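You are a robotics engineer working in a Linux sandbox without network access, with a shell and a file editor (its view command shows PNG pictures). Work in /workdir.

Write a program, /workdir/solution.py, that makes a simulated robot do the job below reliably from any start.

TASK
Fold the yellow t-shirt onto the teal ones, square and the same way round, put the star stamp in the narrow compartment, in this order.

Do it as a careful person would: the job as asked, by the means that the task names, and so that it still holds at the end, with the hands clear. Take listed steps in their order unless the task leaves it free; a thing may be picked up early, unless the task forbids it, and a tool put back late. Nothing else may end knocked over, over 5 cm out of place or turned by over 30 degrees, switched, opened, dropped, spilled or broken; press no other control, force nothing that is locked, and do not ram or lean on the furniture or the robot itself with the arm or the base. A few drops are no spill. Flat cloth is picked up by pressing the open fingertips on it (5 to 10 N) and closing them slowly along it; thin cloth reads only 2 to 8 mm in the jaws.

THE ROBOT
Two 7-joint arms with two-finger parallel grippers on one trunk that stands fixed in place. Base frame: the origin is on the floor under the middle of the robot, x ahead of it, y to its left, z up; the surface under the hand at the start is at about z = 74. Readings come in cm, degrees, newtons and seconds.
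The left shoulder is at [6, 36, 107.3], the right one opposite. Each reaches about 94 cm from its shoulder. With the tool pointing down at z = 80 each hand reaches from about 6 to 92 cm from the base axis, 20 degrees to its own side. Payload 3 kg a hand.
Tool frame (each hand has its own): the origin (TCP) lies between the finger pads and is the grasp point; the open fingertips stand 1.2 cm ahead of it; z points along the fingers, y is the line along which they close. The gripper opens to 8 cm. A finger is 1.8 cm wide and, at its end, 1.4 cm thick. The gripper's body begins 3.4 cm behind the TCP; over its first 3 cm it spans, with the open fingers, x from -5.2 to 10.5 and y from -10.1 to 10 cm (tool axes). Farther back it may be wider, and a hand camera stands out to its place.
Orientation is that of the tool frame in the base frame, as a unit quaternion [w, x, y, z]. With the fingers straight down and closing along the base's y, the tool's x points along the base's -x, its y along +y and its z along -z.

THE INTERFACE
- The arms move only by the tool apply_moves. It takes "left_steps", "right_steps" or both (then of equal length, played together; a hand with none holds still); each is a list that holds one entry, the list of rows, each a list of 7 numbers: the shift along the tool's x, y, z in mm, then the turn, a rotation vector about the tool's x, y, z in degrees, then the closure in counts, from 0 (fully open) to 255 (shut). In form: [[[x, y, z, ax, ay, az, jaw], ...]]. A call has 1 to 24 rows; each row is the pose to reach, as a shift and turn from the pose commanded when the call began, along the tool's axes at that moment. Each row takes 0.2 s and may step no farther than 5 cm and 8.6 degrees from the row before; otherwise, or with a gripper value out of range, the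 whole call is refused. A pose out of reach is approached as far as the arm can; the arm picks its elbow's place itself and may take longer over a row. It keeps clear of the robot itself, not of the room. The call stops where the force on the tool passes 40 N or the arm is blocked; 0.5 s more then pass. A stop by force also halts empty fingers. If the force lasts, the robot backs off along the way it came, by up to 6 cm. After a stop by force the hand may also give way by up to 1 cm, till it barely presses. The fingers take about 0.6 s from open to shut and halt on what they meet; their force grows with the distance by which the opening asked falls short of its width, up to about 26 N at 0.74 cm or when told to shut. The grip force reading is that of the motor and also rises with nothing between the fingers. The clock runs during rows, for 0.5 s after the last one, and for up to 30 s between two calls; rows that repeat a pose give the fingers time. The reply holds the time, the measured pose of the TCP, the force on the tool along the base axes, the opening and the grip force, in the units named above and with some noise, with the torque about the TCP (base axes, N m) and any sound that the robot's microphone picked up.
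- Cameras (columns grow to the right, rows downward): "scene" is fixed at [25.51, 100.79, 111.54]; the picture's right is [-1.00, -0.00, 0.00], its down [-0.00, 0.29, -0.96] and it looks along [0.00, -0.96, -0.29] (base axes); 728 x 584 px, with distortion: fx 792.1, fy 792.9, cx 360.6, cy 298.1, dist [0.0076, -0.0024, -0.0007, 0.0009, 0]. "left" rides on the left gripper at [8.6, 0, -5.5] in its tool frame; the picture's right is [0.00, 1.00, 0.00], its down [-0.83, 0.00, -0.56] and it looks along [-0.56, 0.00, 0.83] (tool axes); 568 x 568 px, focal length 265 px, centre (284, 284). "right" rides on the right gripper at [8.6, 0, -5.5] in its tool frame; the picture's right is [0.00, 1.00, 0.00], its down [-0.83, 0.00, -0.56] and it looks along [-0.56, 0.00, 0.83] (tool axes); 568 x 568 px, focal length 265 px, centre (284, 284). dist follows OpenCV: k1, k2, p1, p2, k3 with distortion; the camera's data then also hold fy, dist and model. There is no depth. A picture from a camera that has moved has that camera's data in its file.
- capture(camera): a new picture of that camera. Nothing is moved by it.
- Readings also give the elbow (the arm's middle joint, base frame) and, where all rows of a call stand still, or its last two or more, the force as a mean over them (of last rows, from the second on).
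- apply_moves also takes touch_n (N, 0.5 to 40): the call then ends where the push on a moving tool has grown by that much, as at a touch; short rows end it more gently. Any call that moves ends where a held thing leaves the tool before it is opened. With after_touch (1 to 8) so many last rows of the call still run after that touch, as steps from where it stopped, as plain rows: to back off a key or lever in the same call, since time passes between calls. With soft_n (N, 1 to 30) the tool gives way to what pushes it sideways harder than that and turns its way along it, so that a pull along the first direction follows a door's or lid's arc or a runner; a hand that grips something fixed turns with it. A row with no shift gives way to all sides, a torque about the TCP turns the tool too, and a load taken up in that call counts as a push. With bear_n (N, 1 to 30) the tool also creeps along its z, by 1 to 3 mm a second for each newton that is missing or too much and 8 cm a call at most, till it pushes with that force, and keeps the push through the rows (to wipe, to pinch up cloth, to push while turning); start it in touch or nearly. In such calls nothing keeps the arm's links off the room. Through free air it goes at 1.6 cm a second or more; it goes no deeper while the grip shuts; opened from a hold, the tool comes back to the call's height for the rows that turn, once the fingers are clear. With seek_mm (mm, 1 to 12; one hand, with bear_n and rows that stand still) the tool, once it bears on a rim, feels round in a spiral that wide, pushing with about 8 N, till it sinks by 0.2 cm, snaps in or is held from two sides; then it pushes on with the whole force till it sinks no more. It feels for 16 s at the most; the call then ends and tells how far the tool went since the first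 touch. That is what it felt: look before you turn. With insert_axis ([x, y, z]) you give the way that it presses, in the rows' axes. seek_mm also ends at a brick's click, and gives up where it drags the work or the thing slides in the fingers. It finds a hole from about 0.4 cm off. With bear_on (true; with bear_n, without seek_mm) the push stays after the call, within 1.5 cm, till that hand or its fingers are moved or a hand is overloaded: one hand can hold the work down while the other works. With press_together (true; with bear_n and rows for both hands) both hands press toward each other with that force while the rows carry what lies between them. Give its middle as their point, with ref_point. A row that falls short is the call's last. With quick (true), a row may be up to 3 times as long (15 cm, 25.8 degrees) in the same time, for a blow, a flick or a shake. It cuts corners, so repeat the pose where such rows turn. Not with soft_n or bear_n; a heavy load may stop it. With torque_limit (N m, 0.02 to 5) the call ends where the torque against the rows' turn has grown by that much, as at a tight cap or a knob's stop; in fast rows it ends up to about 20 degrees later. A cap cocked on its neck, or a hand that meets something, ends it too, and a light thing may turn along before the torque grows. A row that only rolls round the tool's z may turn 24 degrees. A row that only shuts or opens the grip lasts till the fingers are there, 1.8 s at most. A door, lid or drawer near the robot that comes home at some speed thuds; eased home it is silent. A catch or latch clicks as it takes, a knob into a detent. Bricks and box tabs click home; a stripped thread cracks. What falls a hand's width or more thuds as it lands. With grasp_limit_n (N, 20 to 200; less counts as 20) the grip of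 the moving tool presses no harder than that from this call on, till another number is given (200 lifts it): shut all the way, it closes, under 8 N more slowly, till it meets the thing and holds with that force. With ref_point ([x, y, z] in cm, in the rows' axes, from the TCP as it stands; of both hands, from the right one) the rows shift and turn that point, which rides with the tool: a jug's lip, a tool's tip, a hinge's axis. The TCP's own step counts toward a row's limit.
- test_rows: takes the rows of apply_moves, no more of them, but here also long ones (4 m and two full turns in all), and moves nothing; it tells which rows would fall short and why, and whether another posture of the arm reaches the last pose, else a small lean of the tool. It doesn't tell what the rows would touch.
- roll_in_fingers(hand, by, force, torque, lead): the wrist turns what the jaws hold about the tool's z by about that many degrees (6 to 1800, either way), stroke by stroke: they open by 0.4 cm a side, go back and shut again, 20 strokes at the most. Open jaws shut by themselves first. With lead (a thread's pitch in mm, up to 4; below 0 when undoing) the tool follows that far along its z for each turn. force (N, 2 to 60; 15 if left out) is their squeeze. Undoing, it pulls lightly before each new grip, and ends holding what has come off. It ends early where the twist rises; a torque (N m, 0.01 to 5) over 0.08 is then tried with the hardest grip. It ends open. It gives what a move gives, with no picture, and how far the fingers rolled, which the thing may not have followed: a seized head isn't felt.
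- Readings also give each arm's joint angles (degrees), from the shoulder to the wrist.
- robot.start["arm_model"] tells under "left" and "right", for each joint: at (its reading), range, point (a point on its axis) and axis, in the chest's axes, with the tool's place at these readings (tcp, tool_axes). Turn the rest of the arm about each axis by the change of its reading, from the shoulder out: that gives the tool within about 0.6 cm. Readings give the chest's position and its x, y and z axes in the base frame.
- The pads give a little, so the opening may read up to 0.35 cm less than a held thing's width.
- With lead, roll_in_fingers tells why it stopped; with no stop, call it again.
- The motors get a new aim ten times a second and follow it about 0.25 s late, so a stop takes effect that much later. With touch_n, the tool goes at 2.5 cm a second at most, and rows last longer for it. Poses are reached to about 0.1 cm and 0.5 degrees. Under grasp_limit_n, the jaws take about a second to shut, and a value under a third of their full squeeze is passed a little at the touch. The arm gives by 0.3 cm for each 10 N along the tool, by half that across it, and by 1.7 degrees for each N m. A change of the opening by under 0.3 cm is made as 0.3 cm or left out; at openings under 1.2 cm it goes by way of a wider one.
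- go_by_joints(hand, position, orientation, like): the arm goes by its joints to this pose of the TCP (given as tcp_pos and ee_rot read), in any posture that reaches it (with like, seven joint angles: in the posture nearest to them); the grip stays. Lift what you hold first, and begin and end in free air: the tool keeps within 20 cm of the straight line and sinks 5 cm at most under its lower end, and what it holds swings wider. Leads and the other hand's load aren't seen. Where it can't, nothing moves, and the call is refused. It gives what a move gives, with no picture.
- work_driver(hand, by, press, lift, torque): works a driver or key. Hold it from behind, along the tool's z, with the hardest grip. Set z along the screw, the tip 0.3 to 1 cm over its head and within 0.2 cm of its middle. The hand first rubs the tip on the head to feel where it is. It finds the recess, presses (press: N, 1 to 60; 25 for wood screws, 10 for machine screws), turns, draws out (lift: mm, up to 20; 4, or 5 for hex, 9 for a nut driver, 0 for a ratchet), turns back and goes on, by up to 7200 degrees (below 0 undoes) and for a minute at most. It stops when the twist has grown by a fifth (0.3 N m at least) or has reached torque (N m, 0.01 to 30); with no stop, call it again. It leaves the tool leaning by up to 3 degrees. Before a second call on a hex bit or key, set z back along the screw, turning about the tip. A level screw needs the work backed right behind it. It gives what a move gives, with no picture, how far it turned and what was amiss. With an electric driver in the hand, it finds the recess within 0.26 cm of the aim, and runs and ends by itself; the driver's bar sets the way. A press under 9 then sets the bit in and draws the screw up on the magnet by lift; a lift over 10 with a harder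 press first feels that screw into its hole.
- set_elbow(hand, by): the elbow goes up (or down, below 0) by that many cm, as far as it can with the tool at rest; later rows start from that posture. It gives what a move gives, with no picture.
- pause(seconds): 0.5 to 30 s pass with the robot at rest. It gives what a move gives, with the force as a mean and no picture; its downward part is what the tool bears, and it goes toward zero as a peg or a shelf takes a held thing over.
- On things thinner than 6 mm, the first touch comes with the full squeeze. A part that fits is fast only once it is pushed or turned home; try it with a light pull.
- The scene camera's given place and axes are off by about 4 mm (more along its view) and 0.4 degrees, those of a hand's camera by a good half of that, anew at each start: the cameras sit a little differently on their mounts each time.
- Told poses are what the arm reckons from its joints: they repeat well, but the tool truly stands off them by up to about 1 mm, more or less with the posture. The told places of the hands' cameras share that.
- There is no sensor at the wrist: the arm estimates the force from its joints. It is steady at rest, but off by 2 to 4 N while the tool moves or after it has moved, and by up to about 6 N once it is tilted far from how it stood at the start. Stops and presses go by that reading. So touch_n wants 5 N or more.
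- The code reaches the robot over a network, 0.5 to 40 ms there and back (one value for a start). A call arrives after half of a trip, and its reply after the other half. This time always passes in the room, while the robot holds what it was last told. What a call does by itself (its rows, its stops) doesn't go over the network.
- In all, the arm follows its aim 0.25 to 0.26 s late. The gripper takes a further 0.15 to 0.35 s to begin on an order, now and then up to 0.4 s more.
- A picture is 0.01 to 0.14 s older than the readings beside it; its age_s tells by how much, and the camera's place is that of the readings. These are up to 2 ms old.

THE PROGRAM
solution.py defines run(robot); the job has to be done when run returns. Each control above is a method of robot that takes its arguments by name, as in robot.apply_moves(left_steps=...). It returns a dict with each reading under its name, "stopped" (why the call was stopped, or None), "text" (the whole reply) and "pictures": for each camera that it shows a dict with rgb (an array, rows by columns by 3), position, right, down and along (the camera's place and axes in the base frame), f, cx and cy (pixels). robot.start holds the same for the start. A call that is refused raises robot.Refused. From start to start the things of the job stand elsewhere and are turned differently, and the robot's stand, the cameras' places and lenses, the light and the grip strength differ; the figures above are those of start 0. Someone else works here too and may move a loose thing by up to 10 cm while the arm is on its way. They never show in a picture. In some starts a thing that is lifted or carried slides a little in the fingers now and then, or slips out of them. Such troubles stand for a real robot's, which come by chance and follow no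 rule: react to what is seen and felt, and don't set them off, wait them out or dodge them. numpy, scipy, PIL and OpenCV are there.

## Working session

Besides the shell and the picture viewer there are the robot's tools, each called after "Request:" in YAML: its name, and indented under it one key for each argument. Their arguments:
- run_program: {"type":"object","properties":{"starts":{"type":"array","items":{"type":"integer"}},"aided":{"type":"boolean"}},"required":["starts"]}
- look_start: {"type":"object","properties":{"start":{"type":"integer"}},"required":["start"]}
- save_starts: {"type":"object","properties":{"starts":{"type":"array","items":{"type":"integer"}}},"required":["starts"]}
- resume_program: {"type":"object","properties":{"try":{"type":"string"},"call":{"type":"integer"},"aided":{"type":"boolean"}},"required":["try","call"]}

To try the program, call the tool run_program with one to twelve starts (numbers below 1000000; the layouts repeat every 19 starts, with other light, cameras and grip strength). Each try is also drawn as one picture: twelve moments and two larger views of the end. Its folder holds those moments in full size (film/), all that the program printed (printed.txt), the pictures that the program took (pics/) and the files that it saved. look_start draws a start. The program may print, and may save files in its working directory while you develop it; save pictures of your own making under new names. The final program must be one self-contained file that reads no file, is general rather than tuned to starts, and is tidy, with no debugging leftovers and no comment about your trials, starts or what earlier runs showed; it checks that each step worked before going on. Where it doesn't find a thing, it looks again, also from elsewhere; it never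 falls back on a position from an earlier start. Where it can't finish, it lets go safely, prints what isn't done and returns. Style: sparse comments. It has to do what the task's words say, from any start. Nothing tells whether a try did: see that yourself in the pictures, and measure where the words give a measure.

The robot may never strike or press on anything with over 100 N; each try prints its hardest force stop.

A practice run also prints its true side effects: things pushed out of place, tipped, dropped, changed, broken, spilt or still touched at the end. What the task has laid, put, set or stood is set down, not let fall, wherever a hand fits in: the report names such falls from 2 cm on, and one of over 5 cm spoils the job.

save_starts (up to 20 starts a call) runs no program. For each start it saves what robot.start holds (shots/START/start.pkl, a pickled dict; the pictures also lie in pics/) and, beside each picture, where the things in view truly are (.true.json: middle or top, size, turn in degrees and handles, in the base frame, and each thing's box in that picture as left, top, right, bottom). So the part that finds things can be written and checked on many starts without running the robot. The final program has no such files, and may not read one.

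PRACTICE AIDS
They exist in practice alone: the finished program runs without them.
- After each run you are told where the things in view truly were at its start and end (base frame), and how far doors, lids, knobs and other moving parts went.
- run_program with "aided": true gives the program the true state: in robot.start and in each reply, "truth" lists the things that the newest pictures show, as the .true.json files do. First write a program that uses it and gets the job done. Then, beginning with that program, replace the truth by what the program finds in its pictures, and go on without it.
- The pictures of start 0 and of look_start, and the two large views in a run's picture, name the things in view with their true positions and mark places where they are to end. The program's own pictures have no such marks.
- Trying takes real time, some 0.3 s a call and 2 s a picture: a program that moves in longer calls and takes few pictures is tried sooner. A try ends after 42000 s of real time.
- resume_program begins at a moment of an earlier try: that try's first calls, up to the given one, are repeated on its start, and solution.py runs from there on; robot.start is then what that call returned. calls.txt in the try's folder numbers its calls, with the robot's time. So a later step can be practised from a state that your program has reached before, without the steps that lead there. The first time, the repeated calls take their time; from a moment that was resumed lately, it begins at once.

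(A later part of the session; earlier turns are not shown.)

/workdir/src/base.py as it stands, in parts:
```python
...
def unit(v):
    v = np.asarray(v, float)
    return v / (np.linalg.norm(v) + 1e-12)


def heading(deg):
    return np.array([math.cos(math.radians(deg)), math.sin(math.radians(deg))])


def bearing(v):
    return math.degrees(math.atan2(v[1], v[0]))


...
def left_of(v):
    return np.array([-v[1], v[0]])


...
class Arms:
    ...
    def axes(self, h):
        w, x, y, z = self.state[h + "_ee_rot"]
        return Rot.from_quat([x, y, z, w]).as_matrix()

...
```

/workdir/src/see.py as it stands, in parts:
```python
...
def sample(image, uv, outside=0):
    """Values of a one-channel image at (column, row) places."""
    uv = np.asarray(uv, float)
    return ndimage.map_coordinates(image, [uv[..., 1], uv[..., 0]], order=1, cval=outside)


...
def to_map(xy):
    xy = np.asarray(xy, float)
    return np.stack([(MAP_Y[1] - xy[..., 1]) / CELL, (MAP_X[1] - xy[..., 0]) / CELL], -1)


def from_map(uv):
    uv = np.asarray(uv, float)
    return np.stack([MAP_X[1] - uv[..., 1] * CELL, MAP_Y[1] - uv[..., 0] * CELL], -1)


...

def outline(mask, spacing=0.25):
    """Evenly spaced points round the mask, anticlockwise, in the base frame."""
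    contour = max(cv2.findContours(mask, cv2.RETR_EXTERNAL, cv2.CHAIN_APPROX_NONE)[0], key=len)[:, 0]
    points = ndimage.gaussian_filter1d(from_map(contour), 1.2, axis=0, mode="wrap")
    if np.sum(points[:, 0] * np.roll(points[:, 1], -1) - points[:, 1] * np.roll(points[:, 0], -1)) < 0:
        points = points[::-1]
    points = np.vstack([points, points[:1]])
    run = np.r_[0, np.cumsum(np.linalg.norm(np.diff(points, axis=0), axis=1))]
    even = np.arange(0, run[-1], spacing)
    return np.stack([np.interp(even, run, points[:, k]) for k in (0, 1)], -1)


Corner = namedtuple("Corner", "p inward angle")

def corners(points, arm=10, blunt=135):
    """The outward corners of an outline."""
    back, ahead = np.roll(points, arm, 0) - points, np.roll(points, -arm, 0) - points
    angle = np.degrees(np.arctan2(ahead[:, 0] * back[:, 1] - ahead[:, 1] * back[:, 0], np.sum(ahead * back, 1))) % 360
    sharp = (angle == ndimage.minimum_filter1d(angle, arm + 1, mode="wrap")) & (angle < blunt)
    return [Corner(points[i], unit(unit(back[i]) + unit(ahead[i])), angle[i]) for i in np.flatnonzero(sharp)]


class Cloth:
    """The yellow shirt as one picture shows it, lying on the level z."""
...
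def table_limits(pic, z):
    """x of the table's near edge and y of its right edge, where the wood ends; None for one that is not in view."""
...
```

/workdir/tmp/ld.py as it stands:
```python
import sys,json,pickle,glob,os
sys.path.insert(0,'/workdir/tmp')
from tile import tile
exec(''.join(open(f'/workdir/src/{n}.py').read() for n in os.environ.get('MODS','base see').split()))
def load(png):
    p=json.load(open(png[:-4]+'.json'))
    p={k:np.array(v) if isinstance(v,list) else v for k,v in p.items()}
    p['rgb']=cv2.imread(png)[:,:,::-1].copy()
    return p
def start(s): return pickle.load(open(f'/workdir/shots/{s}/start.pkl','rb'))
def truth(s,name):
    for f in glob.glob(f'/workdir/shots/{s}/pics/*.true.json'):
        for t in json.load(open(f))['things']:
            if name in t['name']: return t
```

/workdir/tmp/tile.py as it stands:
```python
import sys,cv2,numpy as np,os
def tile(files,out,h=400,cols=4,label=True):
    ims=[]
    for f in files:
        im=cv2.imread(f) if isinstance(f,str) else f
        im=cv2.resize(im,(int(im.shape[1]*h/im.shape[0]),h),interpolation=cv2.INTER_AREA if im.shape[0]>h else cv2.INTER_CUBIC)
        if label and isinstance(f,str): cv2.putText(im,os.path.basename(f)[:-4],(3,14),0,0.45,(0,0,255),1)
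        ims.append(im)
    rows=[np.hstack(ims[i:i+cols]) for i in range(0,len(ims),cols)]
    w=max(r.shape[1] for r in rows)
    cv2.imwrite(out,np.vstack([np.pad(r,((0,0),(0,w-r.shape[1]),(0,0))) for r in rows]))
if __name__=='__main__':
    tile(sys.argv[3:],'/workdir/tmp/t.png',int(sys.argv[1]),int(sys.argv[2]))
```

View /workdir/tmp/t.png

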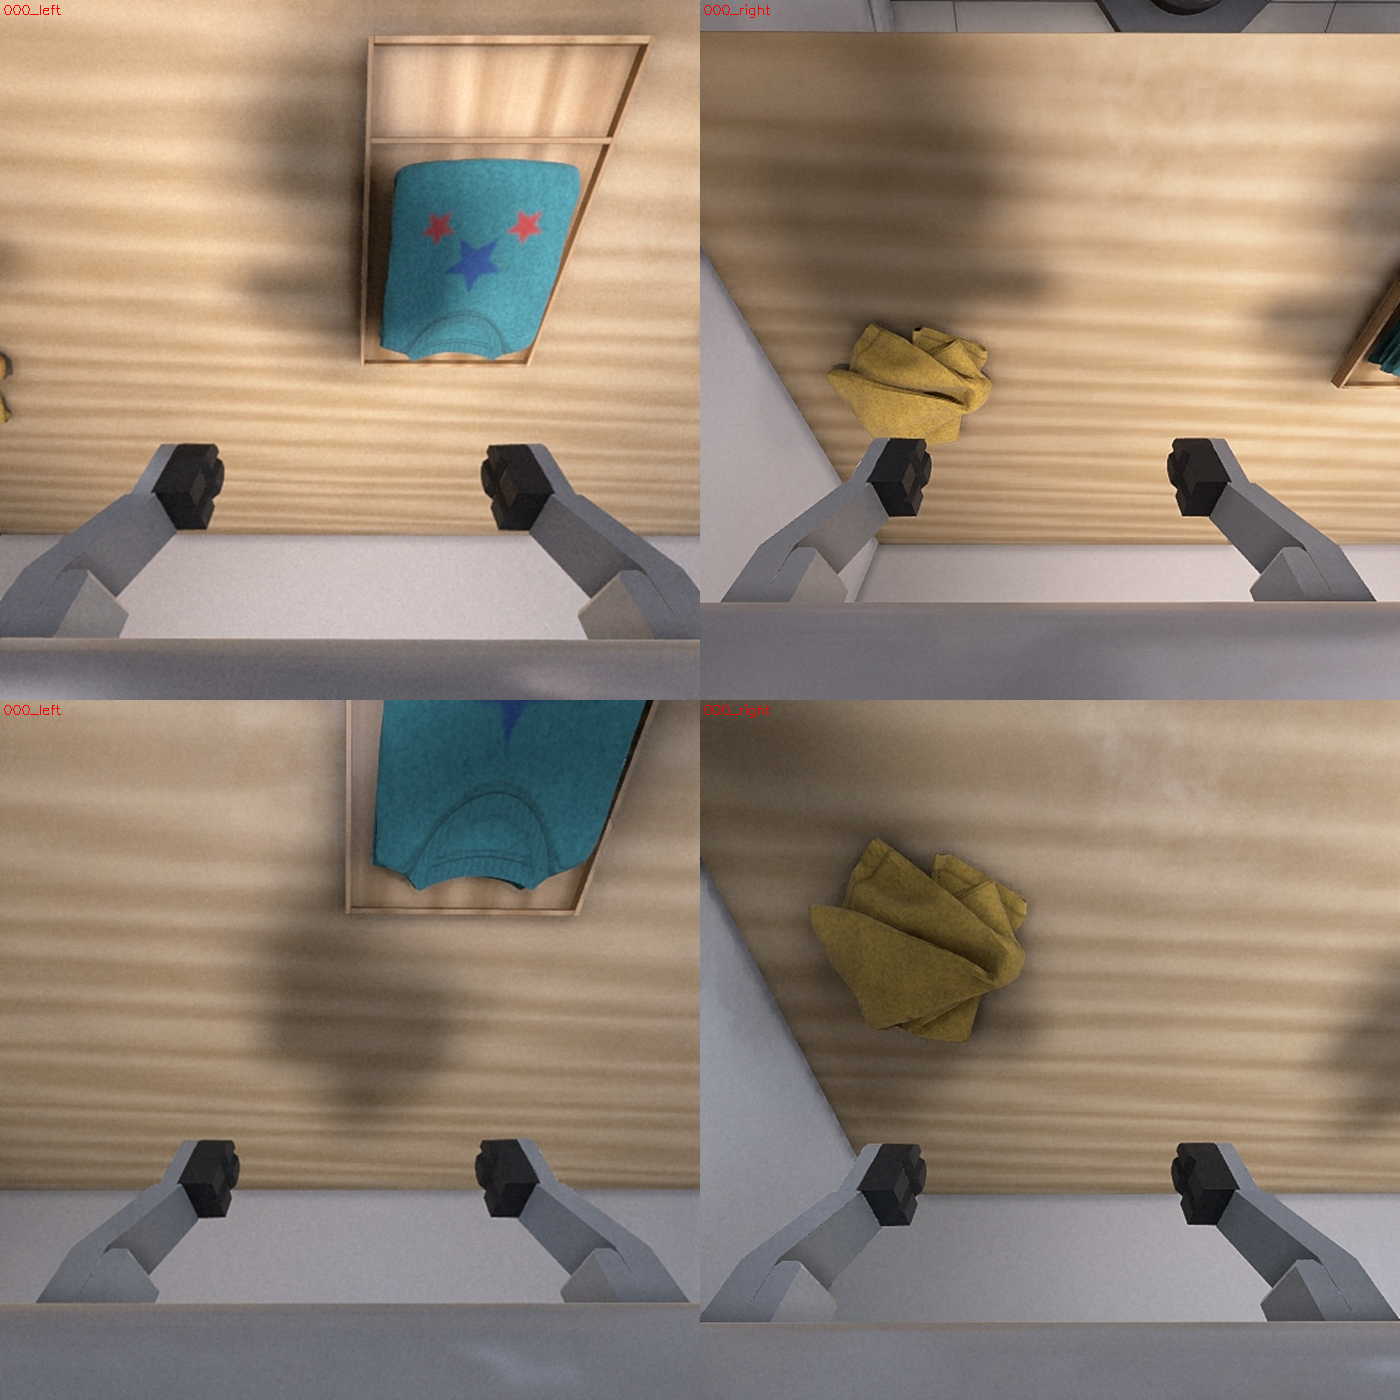

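```bash
cd /workdir
cat tmp/c2.py tmp/kin.py tmp/fake.py tmp/d1.py
```

```text
from ld import *
import time
for s in range(19):
    p={k:np.asarray(v) for k,v in start(s)['pictures']['right'].items()}
    t=time.time(); c=Cloth(p,75); t=time.time()-t
    print(s,table_limits(p,74),round(c.area),c.whole,round(t,2),[(k.p.round(0).tolist(),round(k.angle)) for k in c.corners if k.p[1]>c.centre[1] and k.p[0]<c.centre[0]],truth(s,'yellow')['own_corners'][3])
for r,n in ((0,(11,13)),(1,(11,13)),(4,(12,14))):
    pics=[load(f'/workdir/runs/004_start{r}/pics/{k:03d}_left.png') for k in n]
    t=time.time(); print(lowest_point(pics,np.array([45,-30,148.])),time.time()-t)
import pickle,numpy as np,sys
sys.path.insert(0,'/workdir/src')
from base import unit, Rot
S=pickle.load(open('/workdir/shots/0/start.pkl','rb'))
def fk(h,q):
    m=S['arm_model'][h]
    R=np.eye(3);t=np.zeros(3);axes=[];pts=[]
    for i in range(7):
        a=unit(m['axis'][i]);p=np.array(m['point'][i])
        axes.append(R@a);pts.append(R@p+t)
        Ri=Rot.from_rotvec(a*np.radians(q[i]-m['at'][i])).as_matrix()
        t=R@(p-Ri@p)+t;R=R@Ri
    return R@np.array(m['tcp'])+t+[0,0,107.3],R@np.array(m['tool_axes']).T,np.array(axes),np.array(pts)+[0,0,107.3]
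def ik(h,p,Rg,q0=None,it=80):
    m=S['arm_model'][h];rg=np.array(m['range'])
    q=np.array(m['at'] if q0 is None else q0,float)
    for _ in range(it):
        x,R,ax,pt=fk(h,q)
        e=np.r_[(np.array(p)-x)/30,Rot.from_matrix(Rg@R.T).as_rotvec()]
        if np.linalg.norm(e)<1e-3:break
        J=np.vstack([np.cross(ax,x-pt).T/30,ax.T])
        e=e*min(1,0.3/np.linalg.norm(e))
        free=np.ones(7,bool)
        for _ in range(3):
            Jf=J*free
            dq=np.degrees(Jf.T@np.linalg.solve(Jf@Jf.T+0.003*np.eye(6),e))
            bad=((q+dq<rg[:,0])|(q+dq>rg[:,1]))&free
            if not bad.any():break
            free&=~bad
        q=np.clip(q+dq,rg[:,0],rg[:,1])
    x,R,_,_=fk(h,q)
    return q,np.linalg.norm(x-p),np.degrees(Rot.from_matrix(Rg@R.T).magnitude())
if __name__=='__main__':
    for h in ['left']:
      for lean in (0,20,35):
        print(h,lean)
        for y in range(40,-60,-10):
            xs=[]
            for x in range(28,100,2):
                tw=np.degrees(np.arctan2(y-36,x-6))
                q,e,a=ik(h,[x,y,75.5],pose_down(0,lean,tw))
                if e<0.2 and a<1: xs.append(x)
            print('  y',y,(min(xs),max(xs)) if xs else None)
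"""kinematic dry-run robot: checks row limits and IK reach; pictures come from a callback"""
import numpy as np, pickle, kin
from scipy.spatial.transform import Rotation as Rot
class Fake:
    class Refused(Exception): pass
    def __init__(s,k=0,verbose=True):
        s.start=pickle.load(open(f'/workdir/shots/{k}/start.pkl','rb')); s.st=dict(s.start); s.t=0; s.v=verbose
        s.q={h:np.array(s.start[h+'_joint angles']) for h in('left','right')}
    def apply_moves(s,**kw):
        for h in('left','right'):
            if h+'_steps' not in kw: continue
            rows=np.array(kw[h+'_steps'][0]); assert len(rows)<=24
            p0=np.array(s.st[h+'_tcp_pos']); w,x,y,z=s.st[h+'_ee_rot']; R0=Rot.from_quat([x,y,z,w])
            said=False;pp,Rp=p0,R0;k=3 if kw.get('quick') else 1
            for i,r in enumerate(rows):
                p=p0+R0.apply(r[:3]/10);R=R0*Rot.from_rotvec(r[3:6],degrees=True)
                assert np.linalg.norm(p-pp)<=5*k and np.degrees((Rp.inv()*R).magnitude())<=8.6*k,(h,i,np.linalg.norm(p-pp),np.degrees((Rp.inv()*R).magnitude()))
                pp,Rp=p,R
                q0=s.q[h].copy(); q0[2]*=0.7; s.q[h],e,a=kin.ik(h,p,R.as_matrix(),q0)
                if (e>0.5 or a>2) and s.v and not said: said=True; print(round(s.t),'  short',h,p.round(0),round(e,1),round(a,1),s.q[h].round(0))
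            x,y,z,w=R.as_quat(); s.st[h+'_tcp_pos']=p.tolist(); s.st[h+'_ee_rot']=[w,x,y,z]; s.st[h+'_finger_gap']=max(0.2,8*(1-rows[-1][6]/255))
        s.t+=len(rows)*0.2+0.5; s.st['time_s']=round(s.t,1)
        return dict(s.st,stopped=None)
    def pause(s,seconds): return dict(s.st)
    def capture(s,camera): return dict(s.st)
import os,sys
sys.path.insert(0,'/workdir/tmp'); os.makedirs('/workdir/tmp/dry',exist_ok=True); os.chdir('/workdir/tmp/dry')
from fake import Fake
exec(open('/workdir/solution.py').read())
r=Fake(3); g=Bench(r); g.near,g.wall,g.tray_side=30,-69,10
cloth=Cloth(g.picture('right'),74.6)
g.go(right=g.view_pose('right',[52,-40],46),left=g.parked('left')); print(g.pose('right'))
h=g.pick_heap(cloth); print(g.pose('right'))
lowest_point=lambda pics,top: top-[0,0,52]
print(g.take_lowest(h)); print(r.t)
g.go(**{h: Pose(gap=8)}, hold=2); h=OTHER[h]
g.go(**{OTHER[h]: Pose(g.pos(OTHER[h]) + [0, -14 * SIDE[h], -6])})
d=g.take_lowest(h); print(r.t)
up = g.hold_up(d - 6, 42, 55, {"left": -90, "right": 90})
mid = (g.pos(OTHER[h]) + up[OTHER[h]].p) / 2
g.go(**{h: [Pose((g.pos(h) + up[h].p) / 2), up[h]], OTHER[h]: [Pose(mid, tilt=g.pose(OTHER[h]).tilt / 2), up[OTHER[h]]]})
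d = g.tighten(52); g.lay(d, 33, g.near + 2); print(r.t)
g.go(right=g.view_pose('right',[62,-22],54),left=g.parked('left')); print(g.pose('right'),r.t)
```

```bash
cd /workdir/tmp && cat > c3.py <<'E'
from ld import *
for s in range(19):
    S=start(s)
    lim=[table_limits({k:np.asarray(v) for k,v in S['pictures'][c].items()},74) for c in ('right',)][0]
    t=truth(s,'tray'); a=t['yaw']+90; c=np.array(t['centre'][:2]); d=heading(a)
    P=[c+i*16.5*d+j*11.5*left_of(d) for i in(-1,1) for j in(-1,1)]
    te=truth(s,'teal'); st=truth(s,'stamp'); y=truth(s,'yellow')
    others=set()
    for f in glob.glob(f'/workdir/shots/{s}/pics/*.true.json'):
        others|={(q['name'],tuple(q.get('centre',q.get('top')))) for q in json.load(open(f))['things'] if not any(k in q['name'] for k in('teal','yellow','tray','stamp','narrow'))}
    print(s,[None if v is None else round(v) for v in lim],'tray',c,round(a),'NR',P[0].round(),'FR',P[2].round(),'teal',te['centre'][:2],'stamp',st['centre'][:2],'heap',y['centre'][:2],others or '')
print(S['arm_model']['left']['range'])
E
python3 c3.py
```

```text
0 [30, -69] tray [49.9 21.1] 0 NR [33. 10.] FR [66. 10.] teal [52.9, 21.0] stamp [35.4, 46.5] heap [67.3, -50.1] 
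1 [None, -65] tray [52.1 22.9] -16 NR [33. 16.] FR [65.  7.] teal [55.0, 21.9] stamp [40.8, 49.8] heap [71.3, -41.3] 
2 [None, -75] tray [47.6 13.8] -19 NR [28.  8.] FR [59. -2.] teal [50.5, 12.6] stamp [33.5, 40.4] heap [59.5, -49.4] 
3 [None, -69] tray [44.5 24.1] -1 NR [28. 13.] FR [61. 12.] teal [47.6, 23.9] stamp [32.0, 45.9] heap [63.2, -49.6] 
4 [35, -70] tray [56.4 19.1] 18 NR [44.  3.] FR [76. 13.] teal [59.3, 19.9] stamp [42.0, 45.1] heap [74.8, -48.6] 
5 [None, -69] tray [46.7 22.4] 18 NR [35.  6.] FR [66. 17.] teal [49.7, 23.2] stamp [34.2, 44.0] heap [59.7, -41.5] 
6 [35, -79] tray [55.7 13.4] 3 NR [40.  1.] FR [73.  3.] teal [58.8, 13.4] stamp [43.2, 34.9] heap [76.5, -55.8] 
7 [30, -79] tray [48.8 18.4] -1 NR [32.  7.] FR [65.  7.] teal [51.9, 18.1] stamp [36.7, 34.8] heap [61.3, -54.9] 
8 [30, -75] tray [51.9 16.1] -7 NR [34.  7.] FR [67.  3.] teal [54.9, 15.6] stamp [37.1, 40.2] heap [73.7, -53.7] 
9 [39, -65] tray [59.3 30. ] -5 NR [42. 20.] FR [75. 17.] teal [62.3, 29.6] stamp [49.4, 49.5] heap [70.1, -44.8] 
10 [40, -64] tray [60.2 29.1] -4 NR [43. 19.] FR [76. 16.] teal [63.2, 28.7] stamp [46.4, 48.9] heap [71.7, -38.8] 
11 [None, -80] tray [45.6 15.1] -8 NR [28.  6.] FR [60.  1.] teal [48.6, 14.5] stamp [36.2, 35.3] heap [61.3, -60.6] 
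12 [35, -64] tray [57.2 26.6] -5 NR [40. 17.] FR [73. 14.] teal [60.2, 26.1] stamp [42.0, 47.0] heap [65.5, -46.6] 
13 [None, -70] tray [54.5 20.8] -4 NR [37. 10.] FR [70.  8.] teal [57.5, 20.4] stamp [43.5, 47.0] heap [72.5, -49.8] 
14 [None, -64] tray [55.  28.7] -9 NR [37. 20.] FR [69. 15.] teal [58.0, 28.1] stamp [44.0, 51.3] heap [66.4, -48.1] 
15 [None, -69] tray [51.2 21.8] 14 NR [38.  7.] FR [70. 15.] teal [54.3, 22.3] stamp [36.8, 44.3] heap [72.7, -46.4] 
16 [39, -70] tray [60.1 18.6] 6 NR [45.  5.] FR [78.  9.] teal [63.2, 18.7] stamp [47.4, 41.6] heap [80.6, -44.7] 
17 [None, -75] tray [45.2 20.8] 11 NR [31.  6.] FR [64. 13.] teal [48.2, 21.2] stamp [35.8, 41.0] heap [63.6, -55.7] 
18 [None, -64] tray [46. 31.] -4 NR [29. 21.] FR [62. 18.] teal [49.1, 30.6] stamp [31.0, 47.5] heap [65.0, -44.1] 
[[-164.0, 164.0], [-99.0, 99.0], [-164.0, 164.0], [6.0, 174.0], [-164.0, 164.0], [-33.0, 179.0], [-209.0, 119.0]]
```

```bash
cd /workdir
cat > src/shape.py <<'E'


# Half the outline of a t-shirt as (along, across), from the middle of the hem to the back of the neck.
HALF_SHIRT = np.array([[0, 0], [0, 15.3], [24.6, 15.6], [24.8, 19.8], [33.3, 24.6], [38, 15], [43, 4.8], [42, 0]])
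HEM, TIP_OF_SLEEVE, NECK = HALF_SHIRT[1], HALF_SHIRT[4], HALF_SHIRT[6]
BEND = 1.0


class Pattern:
    """The flat shirt's outline, its corners and the distance from it."""

    def __init__(self, half):
        mask = np.zeros((700, 800), np.uint8)
        self.polygon = np.vstack([half, half[-2:0:-1] * [1, -1]])
        cv2.fillPoly(mask, [np.round(self.pixel(self.polygon)).astype(np.int32)], 1)
        self.depth = (cv2.distanceTransform(mask, cv2.DIST_L2, 5) - cv2.distanceTransform(1 - mask, cv2.DIST_L2, 5)) / 10
        ends = zip(self.polygon, np.roll(self.polygon, -1, 0))
        self.edge = np.vstack([np.linspace(a, b, max(1, round(np.linalg.norm(b - a) / 1.2)), endpoint=False) for a, b in ends])
        self.corners = corners(outline_of(self.polygon[::-1]))

    @staticmethod
    def pixel(points):
        return points[..., ::-1] * 10 + [400, 130]

    def inside(self, points):
        pixel = self.pixel(points)
        held = np.clip(pixel, 0, [799, 699])
        return sample(self.depth, held) - np.linalg.norm(pixel - held, axis=-1) / 10


PATTERN = Pattern(HALF_SHIRT)


class Lie:
    """How the shirt lies: the middle of its hem, its heading, and one straight crease beyond which it is turned over."""

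    def __init__(self, cloth, values):
        self.values = np.asarray(values, float)
        self.origin, self.axes = self.values[:2], np.array([heading(values[2]), heading(values[2] + 90)])
        self.normal, self.offset = heading(values[3]), values[4] + heading(values[3]) @ cloth.centre
        self.cloth = cloth

    def beyond(self, xy):
        return xy @ self.normal - self.offset

    def mirrored(self, xy):
        return xy - (2 * self.beyond(xy) + BEND)[..., None] * self.normal

    def place(self, points):
        """Where points of the pattern lie."""
        xy = self.origin + np.asarray(points, float) @ self.axes
        return np.where((self.beyond(xy) > -BEND / 2)[..., None], self.mirrored(xy), xy)

    def layers(self, xy):
        """How far places lie inside the part before the crease and inside the part beyond it."""
        return [PATTERN.inside((q - self.origin) @ self.axes.T) for q in (xy, self.mirrored(xy))]

    def misfit(self):
        edge = self.cloth.edge[::4]
        return np.r_[np.minimum(np.maximum(*self.layers(edge)), -self.beyond(edge)),
                     np.minimum(self.cloth.inside(self.place(PATTERN.edge)), 0)]

    @property
    def error(self):
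        return float(np.sqrt(np.mean(np.minimum(self.misfit() ** 2, 16))))


def fit_lie(cloth):
    """The lie that explains the outline best."""
    hull = cv2.approxPolyDP(cv2.convexHull(cloth.edge.astype(np.float32)), 0.8, True)[:, 0]
    creases = [(0.0, 100.0)]
    for a, b in sorted(zip(hull, np.roll(hull, -1, 0)), key=lambda e: -np.linalg.norm(e[1] - e[0]))[:5]:
        normal = unit(left_of(b - a))
        normal *= np.sign(normal @ (a - cloth.centre))
        creases.append((bearing(normal), normal @ (a - cloth.centre)))
    guesses = []
    for seen in cloth.corners:
        for own in PATTERN.corners:
            turn = bearing(seen.inward) - bearing(own.inward)
            origin = seen.p - own.p @ [heading(turn), heading(turn + 90)]
            guesses += [Lie(cloth, [*origin, turn, *crease]) for crease in creases]
    fits = [optimize.least_squares(lambda v: Lie(cloth, v).misfit(), guess.values, loss="soft_l1", f_scale=0.5,
                                   x_scale=[1, 1, 3, 3, 1], diff_step=1e-3, max_nfev=25).x
            for guess in sorted(guesses, key=lambda lie: lie.error)[:14]]
    return min((Lie(cloth, v) for v in fits), key=lambda lie: lie.error, default=None)
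E
python3 - <<'E'
import re
s=open('/workdir/src/see.py').read()
old=s[s.index("def outline(mask"):s.index("Corner = namedtuple")]
new='''def outline_of(points, spacing=0.25):
    """Evenly spaced points round a polygon, anticlockwise."""
    if np.sum(points[:, 0] * np.roll(points[:, 1], -1) - points[:, 1] * np.roll(points[:, 0], -1)) < 0:
        points = points[::-1]
    points = np.vstack([points, points[:1]])
    run = np.r_[0, np.cumsum(np.linalg.norm(np.diff(points, axis=0), axis=1))]
    even = np.arange(0, run[-1], spacing)
    return np.stack([np.interp(even, run, points[:, k]) for k in (0, 1)], -1)


def outline(mask):
    contour = max(cv2.findContours(mask, cv2.RETR_EXTERNAL, cv2.CHAIN_APPROX_NONE)[0], key=len)[:, 0]
    return outline_of(ndimage.gaussian_filter1d(from_map(contour), 1.2, axis=0, mode="wrap"))


'''
open('/workdir/src/see.py','w').write(s.replace(old,new))
E
cat > tmp/f1.py <<'E'
import os; os.environ['MODS']='base see shape'
from ld import *
import time
ims=[]
for f in sys.argv[1:]:
    pic,t=pickle.load(open(f,'rb')); c=Cloth(pic,74.4)
    if not c.found: continue
    t0=time.time(); lie=fit_lie(c); t0=time.time()-t0
    print(f[-28:],round(c.area),round(lie.error,2),lie.values.round(0),round(t0,1))
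    im=cv2.resize(c.rgb[:,:,::-1],None,fx=2,fy=2)
    cv2.polylines(im,[(to_map(lie.place(outline_of(PATTERN.polygon)))*2+0.5).round().astype(np.int32)],True,(255,0,0),1)
    m=to_map(c.centre)*2
    ims.append(cv2.getRectSubPix(im,(620,560),(float(m[0]),float(m[1]))))
tile(ims,'/workdir/tmp/t.png',340,4)
E
cd tmp && python3 f1.py ../runs/005_start{0,1,16,2,9,11}/v0[2-4]*.pkl
```

```text
/runs/005_start0/v02_two.pkl 946 0.45 [  42.   -7. -136. -174.   12.] 0.4
/runs/005_start0/v03_two.pkl 1023 0.39 [  59.  -20. -179.  180.   14.] 0.4
/runs/005_start0/v04_end.pkl 1226 0.72 [  25.  -19.   -2. -180.   19.] 0.3
/runs/005_start1/v02_two.pkl 913 0.5 [ 43.  -6. 215. 179.  12.] 0.5
/runs/005_start1/v03_two.pkl 1048 0.84 [  61.  -22. -179.  180.   16.] 0.3
/runs/005_start1/v04_end.pkl 1240 0.93 [  25.  -22.    3. -177.   19.] 0.3
runs/005_start16/v02_two.pkl 943 0.53 [  26.  -15.  -32. -174.   12.] 0.4
runs/005_start16/v03_two.pkl 1047 0.38 [  70.  -23. -178. -179.   15.] 0.3
runs/005_start16/v04_end.pkl 1092 0.76 [  30.  -22.   -1. -180.   17.] 0.4
/runs/005_start2/v02_two.pkl 989 0.34 [ 17. -15. -45. 176.  12.] 0.3
/runs/005_start9/v02_two.pkl 463 2.37 [ 31. -34.  85. 176.  12.] 0.4
/runs/005_start9/v03_two.pkl 586 1.93 [ 57.  -1. 208. 188.  12.] 0.4
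runs/005_start11/v02_two.pkl 163 2.82 [ 53. -30. 254. 322.  19.] 0.3
```

View /workdir/tmp/t.png

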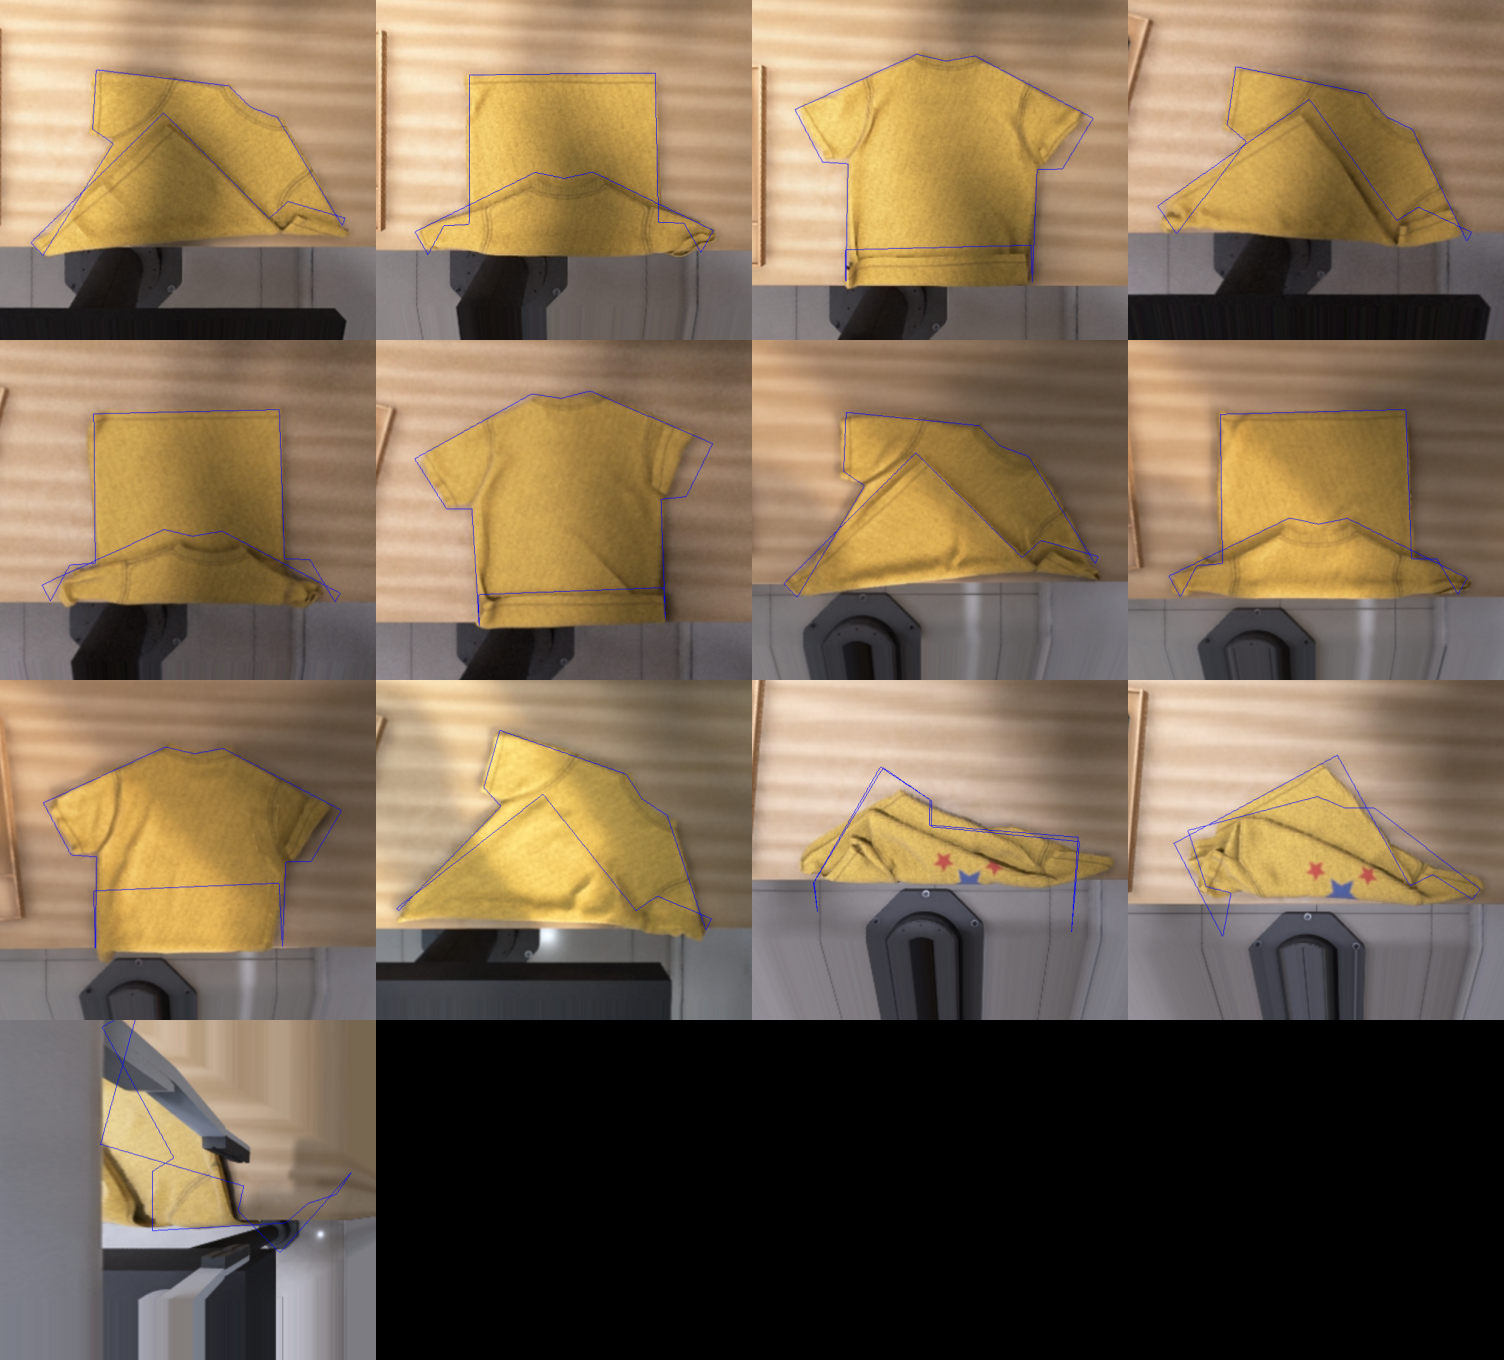

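```bash
cd /workdir && tail -12 runs/005_start11/log.txt | cut -c1-230; tail -8 runs/005_start11/calls.txt | cut -c1-300; cat runs/005_start11/printed.txt | tail -5 | cut -c1-300; sed -n 30,38p runs/005_start0/calls.txt | cut -c1-200
```

```text
     own=[[45.5,-24.9,111.9],[43.3,-24.3,97.1],[44.3,-32.8,99.9],[44.7,-23.4,146.8]] neck=[49.6,-25.4,121.9] open=0.14 top=147.5
[taut] t=38.8 c=20 r=364 L=[55.1,-0.1,116.0] 0.24 R=[54.8,-55.1,115.9] 0.32
     own=[[57.6,-24.1,99.5],[55.0,0.4,115.0],[52.4,-16.3,86.8],[54.8,-54.1,114.7]] neck=[55.5,-40.3,93.8] open=0.19 top=117.0
[laid] t=45.1 c=22 r=420 L=[27.5,-0.0,76.3] 0.24 R=[27.4,-55.1,76.2] 0.32
     own=[[43.1,-25.0,75.0],[27.4,0.5,75.3],[55.3,-16.5,74.1],[27.4,-54.2,75.0]] neck=[47.7,-40.6,74.2] open=0.68 top=77.7
[STOP stopped in row 8 (left hand): the force on the tool changed by as much as was asked; the commanded pose now li] t=65.9 c=32 r=488
[touch left z=75.47 f=1.5] t=65.9 c=32 r=488
[touch right z=80.35 f=0.7] t=68.8 c=34 r=522
[pinched] t=69.9 c=35 r=535 L=[52.5,-15.4,75.4] 0.42 R=[27.5,-55.2,80.2] 0.0
     own=[[44.2,-22.9,74.7],[29.6,2.5,74.3],[55.3,-15.8,74.1],[23.4,-47.6,71.0]] neck=[46.1,-39.0,74.2] open=0.68 top=76.2
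[TROUBLE the pinch caught no cloth] t=69.9 c=35 r=535 L=[52.5,-15.4,75.4] 0.42 R=[27.5,-55.2,80.2] 0.0
     own=[[44.2,-22.9,74.7],[29.6,2.5,74.3],[55.3,-15.8,74.1],[23.4,-47.6,71.0]] neck=[46.1,-39.0,74.2] open=0.68 top=76.2
28 50.6 s capture
29 51.4 s apply_moves
30 51.4 s capture
31 52.3 s apply_moves
32 65.9 s apply_moves
33 67.5 s apply_moves
34 68.8 s apply_moves
35 69.9 s apply_moves
TROUBLE the pinch caught no cloth
30 51.2 s apply_moves
31 55.7 s apply_moves
32 57.1 s apply_moves
33 60.6 s apply_moves
34 64.3 s apply_moves
35 64.3 s capture
36 68.8 s apply_moves
37 70.4 s apply_moves
38 72.0 s apply_moves
```

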